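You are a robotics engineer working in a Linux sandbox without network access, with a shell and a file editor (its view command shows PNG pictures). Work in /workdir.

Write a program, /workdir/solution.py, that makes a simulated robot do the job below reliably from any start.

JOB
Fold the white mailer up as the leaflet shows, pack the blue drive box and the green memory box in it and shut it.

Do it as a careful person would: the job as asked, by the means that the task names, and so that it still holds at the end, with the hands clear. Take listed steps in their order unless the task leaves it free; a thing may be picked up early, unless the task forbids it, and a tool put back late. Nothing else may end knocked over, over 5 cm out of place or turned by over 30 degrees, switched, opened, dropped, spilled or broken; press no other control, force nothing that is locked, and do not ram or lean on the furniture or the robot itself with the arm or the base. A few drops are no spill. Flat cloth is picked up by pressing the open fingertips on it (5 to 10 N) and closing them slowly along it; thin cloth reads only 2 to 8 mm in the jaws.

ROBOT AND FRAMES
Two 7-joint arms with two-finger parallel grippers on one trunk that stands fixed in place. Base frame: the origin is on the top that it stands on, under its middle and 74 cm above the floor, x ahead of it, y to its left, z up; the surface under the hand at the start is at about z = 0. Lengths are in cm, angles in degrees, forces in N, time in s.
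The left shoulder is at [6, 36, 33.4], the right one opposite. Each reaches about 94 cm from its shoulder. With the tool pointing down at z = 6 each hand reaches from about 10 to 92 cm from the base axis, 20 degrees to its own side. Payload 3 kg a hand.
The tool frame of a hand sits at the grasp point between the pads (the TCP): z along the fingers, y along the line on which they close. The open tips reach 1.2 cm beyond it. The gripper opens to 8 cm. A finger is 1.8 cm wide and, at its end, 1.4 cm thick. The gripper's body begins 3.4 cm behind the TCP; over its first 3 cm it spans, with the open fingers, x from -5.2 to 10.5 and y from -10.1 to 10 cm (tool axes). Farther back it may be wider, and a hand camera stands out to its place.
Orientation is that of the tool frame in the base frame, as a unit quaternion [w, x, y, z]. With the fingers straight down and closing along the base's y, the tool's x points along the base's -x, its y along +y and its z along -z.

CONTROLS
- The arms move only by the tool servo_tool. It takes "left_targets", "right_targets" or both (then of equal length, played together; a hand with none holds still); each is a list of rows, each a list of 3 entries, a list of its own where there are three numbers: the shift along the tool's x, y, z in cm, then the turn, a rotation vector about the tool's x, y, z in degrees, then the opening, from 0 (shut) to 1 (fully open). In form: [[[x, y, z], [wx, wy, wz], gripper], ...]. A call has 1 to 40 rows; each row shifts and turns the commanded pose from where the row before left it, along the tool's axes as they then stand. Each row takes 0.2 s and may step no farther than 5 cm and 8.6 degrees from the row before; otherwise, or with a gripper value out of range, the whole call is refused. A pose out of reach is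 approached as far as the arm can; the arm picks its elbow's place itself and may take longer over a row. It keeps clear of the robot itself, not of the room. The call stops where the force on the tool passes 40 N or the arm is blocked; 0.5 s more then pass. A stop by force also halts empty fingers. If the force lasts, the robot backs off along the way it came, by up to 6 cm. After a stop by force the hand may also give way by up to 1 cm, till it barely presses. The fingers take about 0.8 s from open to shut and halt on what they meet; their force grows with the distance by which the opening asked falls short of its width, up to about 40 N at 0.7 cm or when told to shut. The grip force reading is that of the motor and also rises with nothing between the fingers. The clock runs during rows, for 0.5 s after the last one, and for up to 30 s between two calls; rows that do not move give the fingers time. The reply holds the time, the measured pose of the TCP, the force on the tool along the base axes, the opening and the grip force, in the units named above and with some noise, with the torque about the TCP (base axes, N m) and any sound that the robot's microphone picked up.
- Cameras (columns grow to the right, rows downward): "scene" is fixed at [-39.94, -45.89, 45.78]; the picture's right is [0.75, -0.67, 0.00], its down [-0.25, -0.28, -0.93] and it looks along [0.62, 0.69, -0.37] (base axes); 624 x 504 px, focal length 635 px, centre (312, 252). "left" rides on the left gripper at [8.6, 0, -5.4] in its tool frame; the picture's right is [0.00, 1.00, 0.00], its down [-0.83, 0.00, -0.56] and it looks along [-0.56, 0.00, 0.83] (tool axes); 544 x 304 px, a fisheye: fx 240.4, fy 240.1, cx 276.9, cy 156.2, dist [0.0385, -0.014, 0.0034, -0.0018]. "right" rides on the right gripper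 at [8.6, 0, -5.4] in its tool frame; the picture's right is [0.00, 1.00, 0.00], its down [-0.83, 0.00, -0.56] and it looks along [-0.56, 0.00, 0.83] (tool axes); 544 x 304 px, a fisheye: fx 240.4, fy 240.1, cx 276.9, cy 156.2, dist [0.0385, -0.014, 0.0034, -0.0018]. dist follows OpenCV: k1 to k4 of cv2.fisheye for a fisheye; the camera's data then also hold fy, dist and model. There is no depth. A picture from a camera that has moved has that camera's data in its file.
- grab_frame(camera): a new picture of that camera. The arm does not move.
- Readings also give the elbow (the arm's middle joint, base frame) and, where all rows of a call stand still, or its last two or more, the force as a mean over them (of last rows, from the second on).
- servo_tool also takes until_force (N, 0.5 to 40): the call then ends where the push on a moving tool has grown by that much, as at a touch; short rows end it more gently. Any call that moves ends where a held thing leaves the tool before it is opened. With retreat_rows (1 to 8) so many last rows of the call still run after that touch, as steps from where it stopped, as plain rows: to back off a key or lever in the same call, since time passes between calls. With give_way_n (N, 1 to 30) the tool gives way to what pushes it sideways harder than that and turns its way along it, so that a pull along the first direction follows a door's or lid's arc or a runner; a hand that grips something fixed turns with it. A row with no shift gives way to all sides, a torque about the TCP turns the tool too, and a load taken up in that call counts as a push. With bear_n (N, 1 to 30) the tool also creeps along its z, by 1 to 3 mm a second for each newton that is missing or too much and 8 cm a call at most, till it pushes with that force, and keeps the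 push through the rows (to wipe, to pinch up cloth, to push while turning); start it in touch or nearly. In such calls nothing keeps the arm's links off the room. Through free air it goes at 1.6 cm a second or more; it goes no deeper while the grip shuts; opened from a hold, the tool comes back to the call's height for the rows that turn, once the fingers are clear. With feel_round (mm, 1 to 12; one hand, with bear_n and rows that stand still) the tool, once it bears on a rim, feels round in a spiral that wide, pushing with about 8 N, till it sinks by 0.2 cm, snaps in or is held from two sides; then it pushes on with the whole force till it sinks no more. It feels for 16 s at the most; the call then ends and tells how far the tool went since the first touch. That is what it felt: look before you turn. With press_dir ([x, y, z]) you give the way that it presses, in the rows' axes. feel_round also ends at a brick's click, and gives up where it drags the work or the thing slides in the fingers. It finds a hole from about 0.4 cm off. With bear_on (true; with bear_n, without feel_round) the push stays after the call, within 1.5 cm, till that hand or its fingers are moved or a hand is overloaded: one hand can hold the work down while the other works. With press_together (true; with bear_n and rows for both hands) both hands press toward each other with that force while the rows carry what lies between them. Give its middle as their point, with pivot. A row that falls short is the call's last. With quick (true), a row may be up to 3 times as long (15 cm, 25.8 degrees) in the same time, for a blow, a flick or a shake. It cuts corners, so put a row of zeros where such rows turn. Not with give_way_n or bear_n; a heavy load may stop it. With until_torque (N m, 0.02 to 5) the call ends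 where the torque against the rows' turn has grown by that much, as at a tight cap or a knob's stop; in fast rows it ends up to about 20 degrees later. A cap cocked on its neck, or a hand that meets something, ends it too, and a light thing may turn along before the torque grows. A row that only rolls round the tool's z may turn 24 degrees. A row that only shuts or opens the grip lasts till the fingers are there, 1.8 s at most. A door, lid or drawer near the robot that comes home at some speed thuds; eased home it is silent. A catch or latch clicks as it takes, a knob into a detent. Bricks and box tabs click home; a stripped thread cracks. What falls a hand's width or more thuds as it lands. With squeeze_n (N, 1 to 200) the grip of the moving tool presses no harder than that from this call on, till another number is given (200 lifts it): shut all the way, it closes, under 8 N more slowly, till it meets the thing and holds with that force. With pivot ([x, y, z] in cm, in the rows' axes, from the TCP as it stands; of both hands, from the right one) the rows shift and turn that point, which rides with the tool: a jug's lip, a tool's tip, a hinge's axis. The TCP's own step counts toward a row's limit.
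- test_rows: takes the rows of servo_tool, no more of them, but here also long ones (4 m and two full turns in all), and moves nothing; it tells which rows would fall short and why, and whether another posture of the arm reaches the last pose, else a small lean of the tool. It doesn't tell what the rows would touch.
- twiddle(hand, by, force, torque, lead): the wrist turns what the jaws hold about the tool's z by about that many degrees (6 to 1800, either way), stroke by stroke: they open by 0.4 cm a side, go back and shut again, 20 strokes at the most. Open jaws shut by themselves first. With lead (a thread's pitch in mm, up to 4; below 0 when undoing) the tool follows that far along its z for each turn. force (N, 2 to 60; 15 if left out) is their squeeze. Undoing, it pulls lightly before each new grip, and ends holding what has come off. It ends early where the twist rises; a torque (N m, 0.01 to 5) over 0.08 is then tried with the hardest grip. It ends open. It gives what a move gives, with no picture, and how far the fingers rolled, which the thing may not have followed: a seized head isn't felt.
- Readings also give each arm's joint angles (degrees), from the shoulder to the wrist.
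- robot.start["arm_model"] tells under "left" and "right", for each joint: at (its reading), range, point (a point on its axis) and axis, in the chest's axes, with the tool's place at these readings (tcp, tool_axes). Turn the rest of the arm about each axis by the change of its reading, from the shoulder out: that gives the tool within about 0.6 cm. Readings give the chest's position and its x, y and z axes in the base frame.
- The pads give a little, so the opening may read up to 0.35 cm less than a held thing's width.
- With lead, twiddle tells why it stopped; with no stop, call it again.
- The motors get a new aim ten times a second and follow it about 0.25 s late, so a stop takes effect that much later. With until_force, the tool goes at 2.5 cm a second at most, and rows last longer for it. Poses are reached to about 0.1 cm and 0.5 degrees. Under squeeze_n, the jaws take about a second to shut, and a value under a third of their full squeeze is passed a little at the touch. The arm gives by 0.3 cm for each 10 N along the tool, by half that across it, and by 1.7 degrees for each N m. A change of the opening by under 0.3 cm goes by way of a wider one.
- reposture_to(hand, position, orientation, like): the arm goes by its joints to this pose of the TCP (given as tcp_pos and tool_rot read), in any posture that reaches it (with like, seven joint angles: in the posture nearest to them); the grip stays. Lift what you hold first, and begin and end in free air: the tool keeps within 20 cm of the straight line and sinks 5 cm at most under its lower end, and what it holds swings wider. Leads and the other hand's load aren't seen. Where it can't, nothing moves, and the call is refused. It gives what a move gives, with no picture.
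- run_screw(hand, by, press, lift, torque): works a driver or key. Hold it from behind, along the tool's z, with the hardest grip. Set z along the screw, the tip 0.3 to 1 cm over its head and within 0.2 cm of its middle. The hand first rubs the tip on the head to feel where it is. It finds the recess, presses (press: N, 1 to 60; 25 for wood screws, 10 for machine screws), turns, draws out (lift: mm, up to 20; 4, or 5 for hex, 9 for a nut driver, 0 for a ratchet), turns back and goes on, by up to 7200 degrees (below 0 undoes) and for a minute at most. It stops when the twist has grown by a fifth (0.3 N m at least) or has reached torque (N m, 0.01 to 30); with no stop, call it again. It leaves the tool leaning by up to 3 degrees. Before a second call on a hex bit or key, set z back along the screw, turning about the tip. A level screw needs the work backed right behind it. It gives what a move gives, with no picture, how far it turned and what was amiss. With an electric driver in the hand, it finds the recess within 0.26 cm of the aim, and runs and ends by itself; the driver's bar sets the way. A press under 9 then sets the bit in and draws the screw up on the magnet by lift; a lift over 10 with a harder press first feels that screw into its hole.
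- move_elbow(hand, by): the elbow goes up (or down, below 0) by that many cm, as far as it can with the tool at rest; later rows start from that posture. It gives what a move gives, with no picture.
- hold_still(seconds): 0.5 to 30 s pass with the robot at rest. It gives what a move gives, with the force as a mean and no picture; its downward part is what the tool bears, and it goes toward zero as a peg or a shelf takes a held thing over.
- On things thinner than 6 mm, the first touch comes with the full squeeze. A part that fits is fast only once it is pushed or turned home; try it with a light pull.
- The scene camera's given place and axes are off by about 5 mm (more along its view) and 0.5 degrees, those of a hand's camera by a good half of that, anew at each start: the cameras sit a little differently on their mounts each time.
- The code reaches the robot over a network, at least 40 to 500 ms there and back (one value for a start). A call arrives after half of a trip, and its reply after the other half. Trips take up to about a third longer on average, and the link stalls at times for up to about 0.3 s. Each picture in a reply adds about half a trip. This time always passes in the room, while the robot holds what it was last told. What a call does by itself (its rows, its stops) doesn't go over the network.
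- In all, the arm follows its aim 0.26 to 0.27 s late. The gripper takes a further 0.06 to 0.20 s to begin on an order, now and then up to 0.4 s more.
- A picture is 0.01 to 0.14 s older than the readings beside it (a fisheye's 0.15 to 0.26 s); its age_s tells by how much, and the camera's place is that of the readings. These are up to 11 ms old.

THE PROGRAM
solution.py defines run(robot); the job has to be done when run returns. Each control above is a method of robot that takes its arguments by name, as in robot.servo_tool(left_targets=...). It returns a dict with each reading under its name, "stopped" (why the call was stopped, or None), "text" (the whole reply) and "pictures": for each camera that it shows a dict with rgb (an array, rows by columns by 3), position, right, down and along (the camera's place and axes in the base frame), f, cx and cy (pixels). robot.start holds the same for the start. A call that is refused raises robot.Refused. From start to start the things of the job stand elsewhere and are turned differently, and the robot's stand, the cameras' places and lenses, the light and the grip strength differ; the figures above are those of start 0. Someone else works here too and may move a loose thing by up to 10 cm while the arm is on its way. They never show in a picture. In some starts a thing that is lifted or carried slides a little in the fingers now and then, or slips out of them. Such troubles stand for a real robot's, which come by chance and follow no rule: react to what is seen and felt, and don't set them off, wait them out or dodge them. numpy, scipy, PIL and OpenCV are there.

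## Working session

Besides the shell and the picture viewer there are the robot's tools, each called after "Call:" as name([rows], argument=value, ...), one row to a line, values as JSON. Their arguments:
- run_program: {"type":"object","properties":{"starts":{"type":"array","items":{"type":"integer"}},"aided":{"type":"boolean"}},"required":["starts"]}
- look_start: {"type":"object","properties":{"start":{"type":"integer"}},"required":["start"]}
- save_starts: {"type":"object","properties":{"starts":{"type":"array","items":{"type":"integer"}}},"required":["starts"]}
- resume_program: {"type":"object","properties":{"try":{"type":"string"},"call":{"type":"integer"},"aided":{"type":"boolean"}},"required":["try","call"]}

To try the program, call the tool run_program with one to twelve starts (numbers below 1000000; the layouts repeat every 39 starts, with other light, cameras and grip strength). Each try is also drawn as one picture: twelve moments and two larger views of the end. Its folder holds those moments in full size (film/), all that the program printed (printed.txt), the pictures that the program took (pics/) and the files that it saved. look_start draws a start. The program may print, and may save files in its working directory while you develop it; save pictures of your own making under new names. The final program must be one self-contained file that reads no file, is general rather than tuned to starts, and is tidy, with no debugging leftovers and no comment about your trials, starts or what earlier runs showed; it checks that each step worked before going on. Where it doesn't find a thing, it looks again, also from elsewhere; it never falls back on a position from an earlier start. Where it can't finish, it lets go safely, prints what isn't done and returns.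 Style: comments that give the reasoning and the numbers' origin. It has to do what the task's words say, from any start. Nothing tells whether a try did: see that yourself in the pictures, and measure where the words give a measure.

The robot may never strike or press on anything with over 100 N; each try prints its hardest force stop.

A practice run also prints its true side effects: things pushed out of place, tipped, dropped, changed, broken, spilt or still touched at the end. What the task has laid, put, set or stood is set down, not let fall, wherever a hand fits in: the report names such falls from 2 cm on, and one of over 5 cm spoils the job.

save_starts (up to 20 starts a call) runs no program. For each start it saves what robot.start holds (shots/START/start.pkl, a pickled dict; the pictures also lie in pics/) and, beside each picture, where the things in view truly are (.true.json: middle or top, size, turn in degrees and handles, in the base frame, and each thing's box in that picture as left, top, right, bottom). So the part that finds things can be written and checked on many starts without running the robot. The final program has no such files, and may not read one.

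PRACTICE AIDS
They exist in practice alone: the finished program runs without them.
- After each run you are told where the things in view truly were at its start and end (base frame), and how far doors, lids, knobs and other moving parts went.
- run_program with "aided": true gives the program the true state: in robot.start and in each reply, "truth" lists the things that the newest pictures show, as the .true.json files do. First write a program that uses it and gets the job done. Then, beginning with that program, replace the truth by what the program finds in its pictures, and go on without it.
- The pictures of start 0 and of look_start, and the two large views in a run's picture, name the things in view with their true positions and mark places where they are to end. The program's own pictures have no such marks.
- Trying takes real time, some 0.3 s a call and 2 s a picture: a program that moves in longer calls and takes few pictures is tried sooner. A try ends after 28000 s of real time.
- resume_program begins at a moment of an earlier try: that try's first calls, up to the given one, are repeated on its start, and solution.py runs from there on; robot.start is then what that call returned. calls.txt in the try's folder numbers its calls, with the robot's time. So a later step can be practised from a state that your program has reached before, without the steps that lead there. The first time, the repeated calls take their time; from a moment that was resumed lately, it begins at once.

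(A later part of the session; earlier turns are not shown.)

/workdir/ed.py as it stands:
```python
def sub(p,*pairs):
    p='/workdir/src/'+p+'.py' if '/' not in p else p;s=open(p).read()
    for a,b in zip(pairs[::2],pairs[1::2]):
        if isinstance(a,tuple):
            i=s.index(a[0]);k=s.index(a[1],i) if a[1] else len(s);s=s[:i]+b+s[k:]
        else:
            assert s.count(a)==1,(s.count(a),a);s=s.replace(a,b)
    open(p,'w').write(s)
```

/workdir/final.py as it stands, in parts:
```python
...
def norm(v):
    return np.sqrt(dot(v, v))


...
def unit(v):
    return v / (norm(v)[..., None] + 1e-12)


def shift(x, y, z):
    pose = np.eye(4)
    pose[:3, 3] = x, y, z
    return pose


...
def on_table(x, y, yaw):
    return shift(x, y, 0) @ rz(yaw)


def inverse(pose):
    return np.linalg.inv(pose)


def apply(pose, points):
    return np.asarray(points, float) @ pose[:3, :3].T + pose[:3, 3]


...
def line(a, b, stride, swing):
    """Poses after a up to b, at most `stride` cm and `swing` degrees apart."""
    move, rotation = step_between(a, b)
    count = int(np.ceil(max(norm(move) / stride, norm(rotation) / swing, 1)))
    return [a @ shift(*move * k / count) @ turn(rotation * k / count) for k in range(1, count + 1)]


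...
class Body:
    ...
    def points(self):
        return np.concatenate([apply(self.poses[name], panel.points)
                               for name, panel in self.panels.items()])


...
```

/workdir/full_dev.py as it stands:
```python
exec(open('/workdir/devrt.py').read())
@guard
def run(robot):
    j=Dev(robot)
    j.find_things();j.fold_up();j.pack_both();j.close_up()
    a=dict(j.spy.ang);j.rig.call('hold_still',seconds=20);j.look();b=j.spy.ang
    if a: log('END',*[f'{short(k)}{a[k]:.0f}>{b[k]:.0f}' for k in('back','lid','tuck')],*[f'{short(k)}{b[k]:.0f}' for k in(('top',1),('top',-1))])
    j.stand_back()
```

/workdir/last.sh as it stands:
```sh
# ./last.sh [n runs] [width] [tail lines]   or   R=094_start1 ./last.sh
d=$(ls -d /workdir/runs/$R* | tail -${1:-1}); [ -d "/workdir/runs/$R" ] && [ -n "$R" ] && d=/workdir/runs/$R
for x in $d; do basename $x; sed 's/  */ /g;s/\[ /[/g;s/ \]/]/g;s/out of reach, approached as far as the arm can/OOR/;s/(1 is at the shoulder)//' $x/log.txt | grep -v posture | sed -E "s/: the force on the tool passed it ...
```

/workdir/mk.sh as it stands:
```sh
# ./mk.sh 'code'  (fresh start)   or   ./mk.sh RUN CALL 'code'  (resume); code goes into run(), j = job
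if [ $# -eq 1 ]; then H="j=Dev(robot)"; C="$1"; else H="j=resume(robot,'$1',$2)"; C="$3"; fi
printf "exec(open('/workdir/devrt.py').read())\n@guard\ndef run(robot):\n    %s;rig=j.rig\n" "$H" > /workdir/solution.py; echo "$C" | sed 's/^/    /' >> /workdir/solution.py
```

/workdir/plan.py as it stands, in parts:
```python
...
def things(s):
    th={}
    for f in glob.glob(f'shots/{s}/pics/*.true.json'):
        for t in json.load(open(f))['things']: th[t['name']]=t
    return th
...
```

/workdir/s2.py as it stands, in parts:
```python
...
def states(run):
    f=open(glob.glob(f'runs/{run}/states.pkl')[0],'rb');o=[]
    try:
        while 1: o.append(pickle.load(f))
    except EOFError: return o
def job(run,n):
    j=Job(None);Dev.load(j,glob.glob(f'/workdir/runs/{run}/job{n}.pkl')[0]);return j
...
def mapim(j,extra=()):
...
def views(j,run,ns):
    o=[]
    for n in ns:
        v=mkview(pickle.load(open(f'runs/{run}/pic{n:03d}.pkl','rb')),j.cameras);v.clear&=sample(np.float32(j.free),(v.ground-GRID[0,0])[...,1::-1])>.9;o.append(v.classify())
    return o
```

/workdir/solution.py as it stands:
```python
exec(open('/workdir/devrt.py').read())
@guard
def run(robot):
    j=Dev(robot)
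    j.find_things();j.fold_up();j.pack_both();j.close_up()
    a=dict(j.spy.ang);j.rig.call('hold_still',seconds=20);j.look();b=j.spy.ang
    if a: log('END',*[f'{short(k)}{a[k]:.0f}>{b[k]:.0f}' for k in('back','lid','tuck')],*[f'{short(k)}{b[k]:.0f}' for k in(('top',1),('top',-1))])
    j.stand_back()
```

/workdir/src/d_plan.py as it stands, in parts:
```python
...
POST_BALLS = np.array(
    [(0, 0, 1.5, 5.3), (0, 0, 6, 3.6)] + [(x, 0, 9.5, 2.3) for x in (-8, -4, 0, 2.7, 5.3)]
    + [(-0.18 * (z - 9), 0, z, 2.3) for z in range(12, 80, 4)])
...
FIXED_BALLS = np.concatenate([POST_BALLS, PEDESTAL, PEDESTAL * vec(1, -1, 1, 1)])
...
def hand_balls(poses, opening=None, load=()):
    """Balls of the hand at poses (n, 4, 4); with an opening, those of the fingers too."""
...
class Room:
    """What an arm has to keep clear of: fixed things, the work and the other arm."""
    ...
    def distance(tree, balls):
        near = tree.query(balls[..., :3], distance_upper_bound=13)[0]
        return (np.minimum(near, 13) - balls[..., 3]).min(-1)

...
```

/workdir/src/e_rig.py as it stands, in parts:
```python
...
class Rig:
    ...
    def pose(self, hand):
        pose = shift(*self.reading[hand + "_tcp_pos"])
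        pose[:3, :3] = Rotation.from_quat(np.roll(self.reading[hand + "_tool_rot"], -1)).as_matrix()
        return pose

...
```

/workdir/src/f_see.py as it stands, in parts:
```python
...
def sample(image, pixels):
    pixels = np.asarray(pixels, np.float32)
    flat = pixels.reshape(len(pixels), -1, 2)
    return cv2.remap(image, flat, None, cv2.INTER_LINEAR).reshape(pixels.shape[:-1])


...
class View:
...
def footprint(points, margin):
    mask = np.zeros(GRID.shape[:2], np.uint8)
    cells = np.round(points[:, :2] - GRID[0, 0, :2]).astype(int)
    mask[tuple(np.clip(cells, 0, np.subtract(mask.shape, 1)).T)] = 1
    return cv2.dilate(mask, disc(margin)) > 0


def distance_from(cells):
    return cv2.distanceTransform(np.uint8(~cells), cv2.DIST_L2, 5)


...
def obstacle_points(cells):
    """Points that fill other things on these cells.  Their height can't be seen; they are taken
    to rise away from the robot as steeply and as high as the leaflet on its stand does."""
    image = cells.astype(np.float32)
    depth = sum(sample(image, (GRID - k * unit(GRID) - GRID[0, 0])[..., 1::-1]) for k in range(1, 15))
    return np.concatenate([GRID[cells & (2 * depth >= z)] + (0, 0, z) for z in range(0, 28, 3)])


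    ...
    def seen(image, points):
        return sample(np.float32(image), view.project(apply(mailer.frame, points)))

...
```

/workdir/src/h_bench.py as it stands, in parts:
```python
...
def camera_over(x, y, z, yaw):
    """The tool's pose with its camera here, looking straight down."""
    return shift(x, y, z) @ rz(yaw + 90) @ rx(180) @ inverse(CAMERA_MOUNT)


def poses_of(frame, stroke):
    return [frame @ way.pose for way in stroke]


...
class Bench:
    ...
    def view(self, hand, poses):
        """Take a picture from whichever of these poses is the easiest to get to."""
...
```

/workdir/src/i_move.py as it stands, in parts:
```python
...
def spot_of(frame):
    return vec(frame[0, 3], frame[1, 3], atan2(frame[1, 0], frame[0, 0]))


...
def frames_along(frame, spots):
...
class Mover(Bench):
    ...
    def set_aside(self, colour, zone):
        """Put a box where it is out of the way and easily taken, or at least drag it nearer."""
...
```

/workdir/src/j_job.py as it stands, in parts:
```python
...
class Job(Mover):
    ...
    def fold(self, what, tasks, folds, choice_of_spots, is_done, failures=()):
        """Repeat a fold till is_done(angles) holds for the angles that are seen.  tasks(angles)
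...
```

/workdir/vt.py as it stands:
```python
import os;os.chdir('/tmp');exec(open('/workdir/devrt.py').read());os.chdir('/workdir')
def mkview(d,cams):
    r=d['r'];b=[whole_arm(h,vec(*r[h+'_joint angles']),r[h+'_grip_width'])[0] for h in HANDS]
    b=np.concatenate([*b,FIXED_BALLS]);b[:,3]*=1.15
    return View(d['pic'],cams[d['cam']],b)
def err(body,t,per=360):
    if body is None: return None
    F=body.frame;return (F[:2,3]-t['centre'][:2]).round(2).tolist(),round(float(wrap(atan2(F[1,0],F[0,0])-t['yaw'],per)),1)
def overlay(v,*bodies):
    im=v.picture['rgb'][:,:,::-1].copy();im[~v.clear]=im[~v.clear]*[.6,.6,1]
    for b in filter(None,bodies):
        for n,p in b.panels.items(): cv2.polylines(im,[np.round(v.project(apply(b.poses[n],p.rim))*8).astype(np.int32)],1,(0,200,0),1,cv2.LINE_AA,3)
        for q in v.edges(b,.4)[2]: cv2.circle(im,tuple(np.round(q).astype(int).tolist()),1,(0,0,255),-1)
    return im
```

View /tmp/a.png

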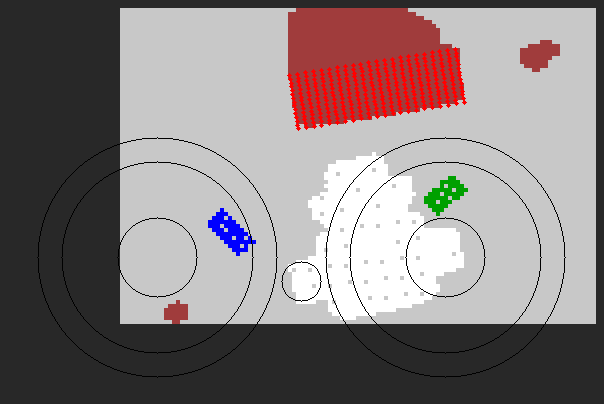

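```bash
cd /workdir && cat > t7.py <<'E'
from s2 import *
import sys
for d in sorted(glob.glob('runs/*')):
    run=os.path.basename(d)
    if int(run[:3])<int(sys.argv[1]) or not os.path.exists(d+'/states.pkl'): continue
    P={}
    for r in states(run):
        for t in r.get('truth',[]):
            n=t['name']
            if n.startswith(('white mailer','blue drive','green memory')): continue
            if n in P and norm(vec(*t['centre'])-P[n][1])>.15: print(run,n,P[n][0],r['n'],vec(*t['centre'])-P[n][1])
            P[n]=r['n'],vec(*t['centre'])
E
python3 t7.py 99; sed -n 75,125p src/d_plan.py; cat > t2.py <<'E'
from s2 import *
j=job('121_start1040',17);j.boxes['blue']=j.boxes['blue'].at(on_table(37,-43,0))
way=[LID_AWAY[0],LID_ASIDE[0]];frames=frames_along(j.mailer.frame,way+[(22,-8,120),(26,-10,105),WALLS_UP[0]])
j.zone=footprint(np.concatenate([j.mailer.at(f).points() for f in frames]),2)
t=things(1040%39)['mailer leaflet'];g=np.array([(x,-9.65+z*.51,z) for x in np.linspace(-21,21,85) for z in np.linspace(0,26.5,60)]);L=cKDTree(apply(on_table(*t['centre'][:2],t['yaw']),g))
def tf(c,p):
    print(p.rating,spot_of(p.putting.frame));F=[w.pose for w in p.flight]
    load=np.insert(apply(inverse(p.taking.stroke[3].pose),list(product((-4,-1.3,1.3,4),(-1.2,1.2),[0.8]))),3,1.3,1)
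    for a,b_ in zip(F[5:],F[6:]):
        P=np.array(line(a,b_,2,8));B=hand_balls(P,4.6,load);print(P[-1,:3,3],Room.distance(j.fixed,B),Room.distance(L,B))
    raise SystemExit
j.transfer=tf;j.set_aside('green',j.zone|footprint(FIXED_BALLS[len(POST_BALLS):],20))
E
python3 t2.py
```

```text
102_start27 mailer leaflet 23 24 [0.4 0.  0. ]
106_start1016 mug 193 194 [0.3 1.6 0. ]
121_start1040 mailer leaflet 33 34 [0.9 0.2 0. ]
        whole = np.concatenate([upper, moving], 1)
        off_work = whole if opening is not None else np.concatenate([upper, lower], 1)
        # The robot refuses to bring a forearm nearer than 2.5 cm to its shoulder, or an upper arm
        # to the post.  Beyond x = -28 and 64 there may be the wall at which the table stands.
        return np.min([3 * (gap(moving, upper[:, :4]) - 2.7),
                       gap(moving, FIXED_BALLS), gap(upper, POST_BALLS) - 2.5,
                       gap(whole, self.other_arm),
                       self.distance(self.fixed, whole) / (1 if opening is None else 2.5),
                       self.distance(self.work, off_work),
                       (off_work[..., 2] - off_work[..., 3]).min(1),
                       (46 - np.abs(whole[..., 0] - 18) - whole[..., 3]).min(1)], 0)

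    def round_hand(self, poses, opening, load=()):
        """Free space round a hand that is to touch nothing at these poses, and round its load."""
        balls = hand_balls(np.array(poses), opening, load)
        over_table = (balls[..., 2] - balls[..., 3])[:, :len(HAND_BALLS)].min(1)
        return np.min([gap(balls, FIXED_BALLS), self.distance(self.fixed, balls),
                       self.distance(self.work, balls), over_table])


def joint_room(joints):
    """Distance to the joints' ends, weighed like cm of clearance."""
    room = np.minimum(joints - JOINT_LOW, JOINT_HIGH - joints) / vec(8, 5, 8, 2, 8, 4, 6)
    return room.min(-1)


def rated_tracks(hand, room, poses, shunned):
    """Ways for the arm to go along the poses, best first, with their ratings.  Those that begin
    near a shunned posture are marked down."""
    path = [poses[0]]
    for pose in poses[1:]:
        move, rotation = step_between(path[-1], pose)
        if norm(move) > 1 or norm(rotation) > 4:
            path += line(path[-1], pose, 2.5, 10)
    starts = postures(hand, poses[0], 6)
    if len(starts):
        starts = starts[room.clearance(hand, starts) > -1]
    if not len(starts):
        return np.zeros((0, len(path), 7)), np.zeros(0)
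    tracks = follow(hand, starts, path)
    # Large joint steps mark a pass close to a singular posture, where the servo may flip.
    jerk = np.abs(np.diff(tracks, axis=1, prepend=tracks[:, :1])).max((1, 2))
    ease = np.minimum(joint_room(tracks).min(1), (50 - jerk) / 8)
    keep = np.argsort(-ease)[:np.clip(np.sum(ease > 0), 1, 40)]
    tracks, ease = tracks[keep], ease[keep]
    clear = room.clearance(hand, tracks.reshape(-1, 7)).reshape(len(tracks), -1).min(1)
    # Beyond 3 cm more room is worth nothing; then the plainest posture wins.
    oddness = np.abs(tracks[..., [2, 4]]).mean((1, 2)) / 90
    ratings = np.minimum(np.minimum(ease, clear), 3) - 0.5 * oddness
    for posture in shunned:
        ratings -= np.abs(tracks[:, 0] - posture)[:, :6].max(1) < 12Traceback (most recent call last):
  File "/workdir/t2.py", line 12, in <module>
    j.transfer=tf;j.set_aside('green',j.zone|footprint(FIXED_BALLS[len(POST_BALLS):],20))
                  ~~~~~~~~~~~^^^^^^^^^^^^^^^^^^^^^^^^^^^^^^^^^^^^^^^^^^^^^^^^^^^^^^^^^^^^
  File "/workdir/src/i_move.py", line 300, in set_aside
    return self.draw_out(colour)
           ~~~~~~~~~~~~~^^^^^^^^
  File "/workdir/src/i_move.py", line 243, in draw_out
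    self.search_box(colour)
    ~~~~~~~~~~~~~~~^^^^^^^^
  File "/workdir/src/i_move.py", line 158, in search_box
    if not (self.spot_box(colour, [self.view_over(x, y, 13)], 16)
                                   ~~~~~~~~~~~~~~^^^^^^^^^^
  File "/workdir/src/h_bench.py", line 174, in view_over
    hand = min(HANDS, key=lambda h: 36 * self.is_resting(h) - SIDE[h] * y)
  File "/workdir/src/h_bench.py", line 174, in <lambda>
    hand = min(HANDS, key=lambda h: 36 * self.is_resting(h) - SIDE[h] * y)
                                         ~~~~~~~~~~~~~~~^^^
  File "/workdir/src/h_bench.py", line 83, in is_resting
    return np.abs(self.rig.joints(hand) - self.rest[hand]).max() < 10
                  ^^^^^^^^^^^^^^^
AttributeError: 'NoneType' object has no attribute 'joints'
```

```bash
cd /workdir && cat > t2.py <<'E'
from s2 import *
R=Rig.__new__(Rig)
for run,a,b_ in (('106_start1016',191,196),('102_start27',21,25)):
  for r in states(run):
    R.reading=r
    if a<=r['n']<=b_: print(r['n'],*[(h,R.pose(h)[:3,3],R.pose(h)[:3,2],R.pose(h)[:3,0]) for h in HANDS if R.pose(h)[2,3]<30],[(t['name'],t['centre']) for t in r['truth'] if t['name'] in('mug','mailer leaflet')])
j=job('106_start1016',17 if os.path.exists('runs/106_start1016/job17.pkl') else 18);t=things(1016%39)['mug'];print(t)
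im=mapim(j,[(*t['centre'][:2],(0,0,255))]);cv2.imwrite('/tmp/a.png',im)
E
python3 t2.py | sed 's/array//g' | cut -c1-220; grep -h transfer runs/106_start1016/log.txt runs/102_start27/log.txt; sed -n 193,194p runs/106_start1016/calls.txt
```

```text
191 ('right', ([ 44.9, -25.6,   9.2]), ([-0., -0., -1.]), ([ 0.7,  0.7, -0. ])) [('mug', [58.0, -30.0, 4.8]), ('mailer leaflet', [45.6, 26.5, 13.3])]
193 ('right', ([ 45. , -26. ,   5.2]), ([-0.,  0., -1.]), ([0.7, 0.7, 0. ])) [('mug', [58.0, -30.0, 4.8]), ('mailer leaflet', [45.6, 26.5, 13.3])]
194 ('right', ([ 46. , -23.7,   6.8]), ([ 0.,  0., -1.]), ([0.1, 1. , 0. ])) [('mug', [58.3, -28.4, 4.8]), ('mailer leaflet', [45.6, 26.5, 13.3])]
195 ('right', ([ 46.9, -21.8,   7.1]), ([ 0.,  0., -1.]), ([-0.6,  0.8,  0. ])) [('mug', [58.3, -28.4, 4.8]), ('mailer leaflet', [45.6, 26.5, 13.3])]
196 ('right', ([ 48. , -18.8,   5.2]), ([ 0.,  0., -1.]), ([-1.,  0., -0.])) [('mug', [58.3, -28.4, 4.8]), ('mailer leaflet', [45.6, 26.5, 13.3])]
22 ('right', ([12. , 15.6,  5.5]), ([ 0.4,  0.2, -0.9]), ([0.8, 0.4, 0.5])) []
23 ('right', ([29.7, -0.5,  7. ]), ([ 0.4,  0.3, -0.9]), ([0.7, 0.4, 0.5])) [('mailer leaflet', [51.4, -12.2, 13.3])]
24 ('right', ([ 38.2, -18. ,   7.2]), ([ 0.2,  0.2, -1. ]), ([0.8, 0.6, 0.3])) [('mailer leaflet', [51.8, -12.2, 13.3])]
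25 ('right', ([ 40.7, -40.2,   5.3]), ([ 0.3,  0.4, -0.9]), ([0.6, 0.6, 0.5])) [('mailer leaflet', [51.9, -12.2, 13.3]), ('mug', [63.0, -65.0, 4.8])]
{'name': 'mug', 'centre': [58.0, -30.0, 4.8], 'size': [11.6, 7.8, 9.5], 'yaw': -50.0, 'tilt': 0, 'foot_top_z': [0.0, 9.5], 'handles': [[61.5, -34.1, 5.6]], 'box': [1, 216, 34, 258]}
17 <transfer green right 1.3 tilt15 [ 16. -12. -80.] [  45.  -26. -135.]
187 <transfer green right 2.3 tilt0 [  45.  -26. -135.] [ 48. -19.   0.]
296 <transfer green right 1.6 tilt0 [ 47. -19.  -4.] [ 26.   5. 108.]
309 <transfer blue left 1.3 tilt0 [ 28.  63. -67.] [ 27.   5. 108.]
17 <transfer blue right 1.4 tilt30 [14. 16. 26.] [ 42. -39.  45.]
244 <transfer green right 2.0 tilt15 [ 24. -55.   6.] [ 33. -19.   0.]
254 <transfer green left 2.1 tilt0 [ 33. -19.  -0.] [27.  5. 95.]
268 <transfer blue right 1.7 tilt0 [ 41. -39.  44.] [27.  5. 95.]
193 573.8 s servo_tool
194 575.8 s servo_tool
```

View /tmp/a.png

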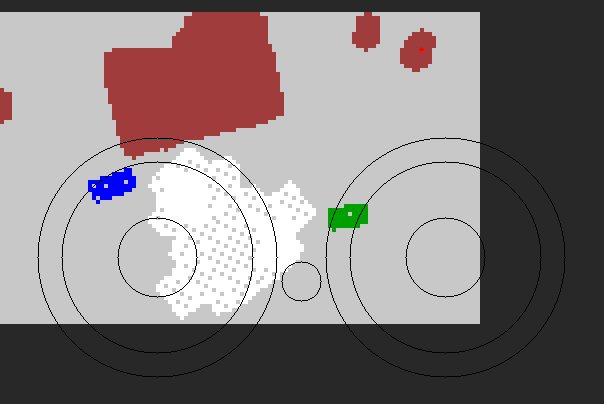

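```bash
cd /workdir && cat > t3.py <<'E'
from ed import sub
sub('f_see',('''    """Points that fill other things on these cells.''','''def agreement'''),'''    """Points that fill other things on these cells.  Their height can't be seen.  Large ones are
    taken to rise away from the robot as the leaflet on its stand does, small ones to be like a mug."""
    image = cells.astype(np.float32)
    depth = sum(sample(image, (GRID - k * unit(GRID) - GRID[0, 0])[..., 1::-1]) for k in range(1, 15))
    is_small = distance_from(distance_from(~cells) > 7) > 12
    height = np.maximum(2 * depth, 12 * is_small)
    return np.concatenate([GRID[cells & (height >= z)] + (0, 0, z) for z in range(0, 28, 3)])


''')
sub('i_move','''            poses = poses_of(np.eye(4), flight[1:-1])
''','''            poses = [flight[1].pose]
            for way in flight[2:-1]:
                poses += line(poses[-1], way.pose, 3, 20)
''')
sub('e_rig','limit at 40 N','limit at 4[0-2] N')
sub('h_bench','''        for dx, dy in ((0, 0), (6, 10), (6, -10)):
''','''        if any(guess.angles["lid"] > 25 for guess in guesses):  # only from the side does a lid show ajar
            side, hand = (1, "left") if y < 0 else (-1, "right")
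            slant = self.mailer.frame @ shift(0, 0, RIM) @ ry(55 * side)
            views.append(self.view(hand, [slant @ camera_over(0, 0, 28, yaw) for yaw in (0, 90, 180, 270)]))
        for dx, dy in ((0, 0), (6, 10), (6, -10)):
''')
sub('j_job','''        # From above, a lid that is ajar by under 10 degrees looks shut; so the stroke counts too.
''','''        def is_shut(angles):
            return angles["back"] + angles["lid"] > 175 and angles["tuck"] > 60 and not self.in_stroke

''',('''        self.fold("shutting the lid"''','''    def find_things'''),'''        folds = [{"lid": 50}, {"lid": 96, "tuck": 84}]
        self.fold("shutting the lid", tasks, folds, FOR_LID, is_shut, failures)

''')
E
python3 t3.py; cat > t2.py <<'E'
from s2 import *
ims=[]
for run in ('106_start1016','121_start1040','121_start1035','121_start1044'):
    n=min(int(os.path.basename(f)[3:-4]) for f in glob.glob(f'runs/{run}/job*.pkl'));j=job(run,n);P=obstacle_points(j.table&~j.free);H=np.zeros(GRID.shape[:2]);
    for p in P: H[int(p[0]+30),int(p[1]+75)]=p[2]+4
    ims.append(cv2.resize(H*8,None,fx=2,fy=2,interpolation=0)[::-1,::-1])
cv2.imwrite('/tmp/a.png',np.hstack(ims))
E
python3 t2.py; ./mk.sh 118_start1026 343 'j.look([{"lid":96,"tuck":84},{"back":89,"lid":55,"tuck":60}],["lid","tuck"]);log(j.mailer.angles["lid"],j.mailer.angles["back"],j.spy.ang["lid"],j.spy.ang["back"])'
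```

```text
[ WARN:0@0.399] global loadsave.cpp:1063 imwrite_ Unsupported depth image for selected encoder is fallbacked to CV_8U.
```

View /tmp/a.png

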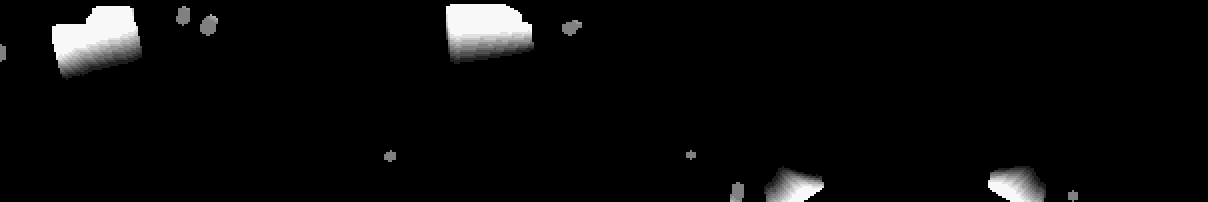

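Call:
resume_program(try="118_start1026", call=343, aided=true)

```text
start 1026: the program ran to its end; ended at 944 s after 5 calls; force stops 5, the hardest at 59 N; side effects: none; picture: runs/122_start1026/film.png
truly, at the start (base frame, cm): white mailer middle [20.7, -6.6, 0.2], turned 72.0 degrees; blue drive box middle [27.0, -35.5, 0.8], turned -1.0 degrees; white mailer inside top [20.4, -6.5, 0.3], turned 72.0 degrees; green memory box middle [10.0, 19.1, 0.8], turned 103.0 degrees; white mailer right front ear middle [31.9, 1.1, 0.2], turned to -0.0 degrees (shut 90.0, open 0.0); white mailer right inner wall middle [26.5, 10.8, 0.2], turned to 0.0 degrees (shut 90.0, open 0.0); white mailer right wall top middle [25.5, 7.7, 0.2], turned to 0.0 degrees (shut 90.0, open 0.0); white mailer front wall middle [28.6, -9.2, 0.2], turned to 0.0 degrees (shut 90.0, open 0.0); white mailer right outer wall middle [24.4, 4.6, 0.2], turned to -0.0 degrees (shut 90.0, open 0.0)
truly, at the end (base frame, cm): white mailer middle [28.1, -9.8, 0.2], turned 60.0 degrees; white mailer lid middle [27.8, -9.6, 6.6], turned to 84.5 degrees (shut 90.0, open 0.0); white mailer left wall top middle [23.8, -17.1, 6.1], turned to 85.7 degrees (shut 90.0, open 0.0); white mailer left lid wing middle [24.3, -16.3, 4.5], turned to 92.8 degrees (shut 90.0, open 0.0); white mailer tuck flap middle [32.5, -12.3, 4.6], turned to 92.3 degrees (shut 90.0, open 0.0); white mailer left inner wall middle [24.0, -16.8, 3.2], turned to 93.6 degrees (shut 90.0, open 0.0); white mailer right wall top middle [32.3, -2.4, 6.1], turned to 89.7 degrees (shut 90.0, open 0.0); white mailer left outer wall middle [23.6, -17.4, 3.1], turned to 89.5 degrees (shut 90.0, open 0.0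); white mailer front wall middle [33.0, -12.6, 3.1], turned to 84.0 degrees (shut 90.0, open 0.0); white mailer back wall middle [23.4, -7.0, 3.1], turned to 89.2 degrees (shut 90.0, open 0.0); white mailer right lid wing middle [31.9, -3.2, 4.5], turned to 93.8 degrees (shut 90.0, open 0.0); white mailer right inner wall middle [32.1, -2.7, 3.2], turned to 89.7 degrees (shut 90.0, open 0.0); white mailer right front ear middle [35.2, -4.1, 3.2], turned to 89.4 degrees (shut 90.0, open 0.0); white mailer right outer wall middle [32.5, -2.1, 3.1], turned to 89.5 degrees (shut 90.0, open 0.0)
truly, parts that move: white mailer right front ear turns from 90 (shut) to 0 (open) degrees: -0 at the start, -0 to 91 on the way, 89.4 at the end; white mailer right inner wall turns from 90 (shut) to 0 (open) degrees: 0 at the start, 0 to 90 on the way, 89.7 at the end; white mailer right wall top turns from 90 (shut) to 0 (open) degrees: 0 at the start, 0 to 89.7 on the way, 89.7 at the end; white mailer front wall turns from 90 (shut) to 0 (open) degrees: 0 at the start, 0 to 84 on the way, 84 at the end; white mailer right outer wall turns from 90 (shut) to 0 (open) degrees: -0 at the start, -0 to 90.4 on the way, 89.5 at the end; white mailer tuck flap turns from 90 (shut) to 0 (open) degrees: -0 at the start, -0 to 101.7 on the way, 92.3 at the end; white mailer lid turns from 90 (shut) to 0 (open) degrees: -0.5 at the start, -1.6 to 84.7 on the way, 84.5 at the end; white mailer right lid wing turns from 90 (shut) to 0 (open) degrees: 0.1 at the start, 0.1 to 162.9 on the way, 93.8 at the end
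```

```bash
cd /workdir && R=122_start1026 ./last.sh 1 170; ls runs/122_start1026
```

```text
122_start1026
348 t943 see [27.9 -9.8 60.1] B90 L85 | T92 lt86 li94
84.53954613269369 89.97201253553663 84.5 89.2
calls.txt
film
film.png
job348.pkl
log.txt
pic346.pkl
pic348.pkl
pics
printed.txt
solution.py
states.pkl
```

```bash
cd /workdir && sed -i 's/angles\["lid"\] > 175/angles["lid"] > 176/' src/j_job.py && cp full_dev.py solution.py
```

```text
(no output)
```

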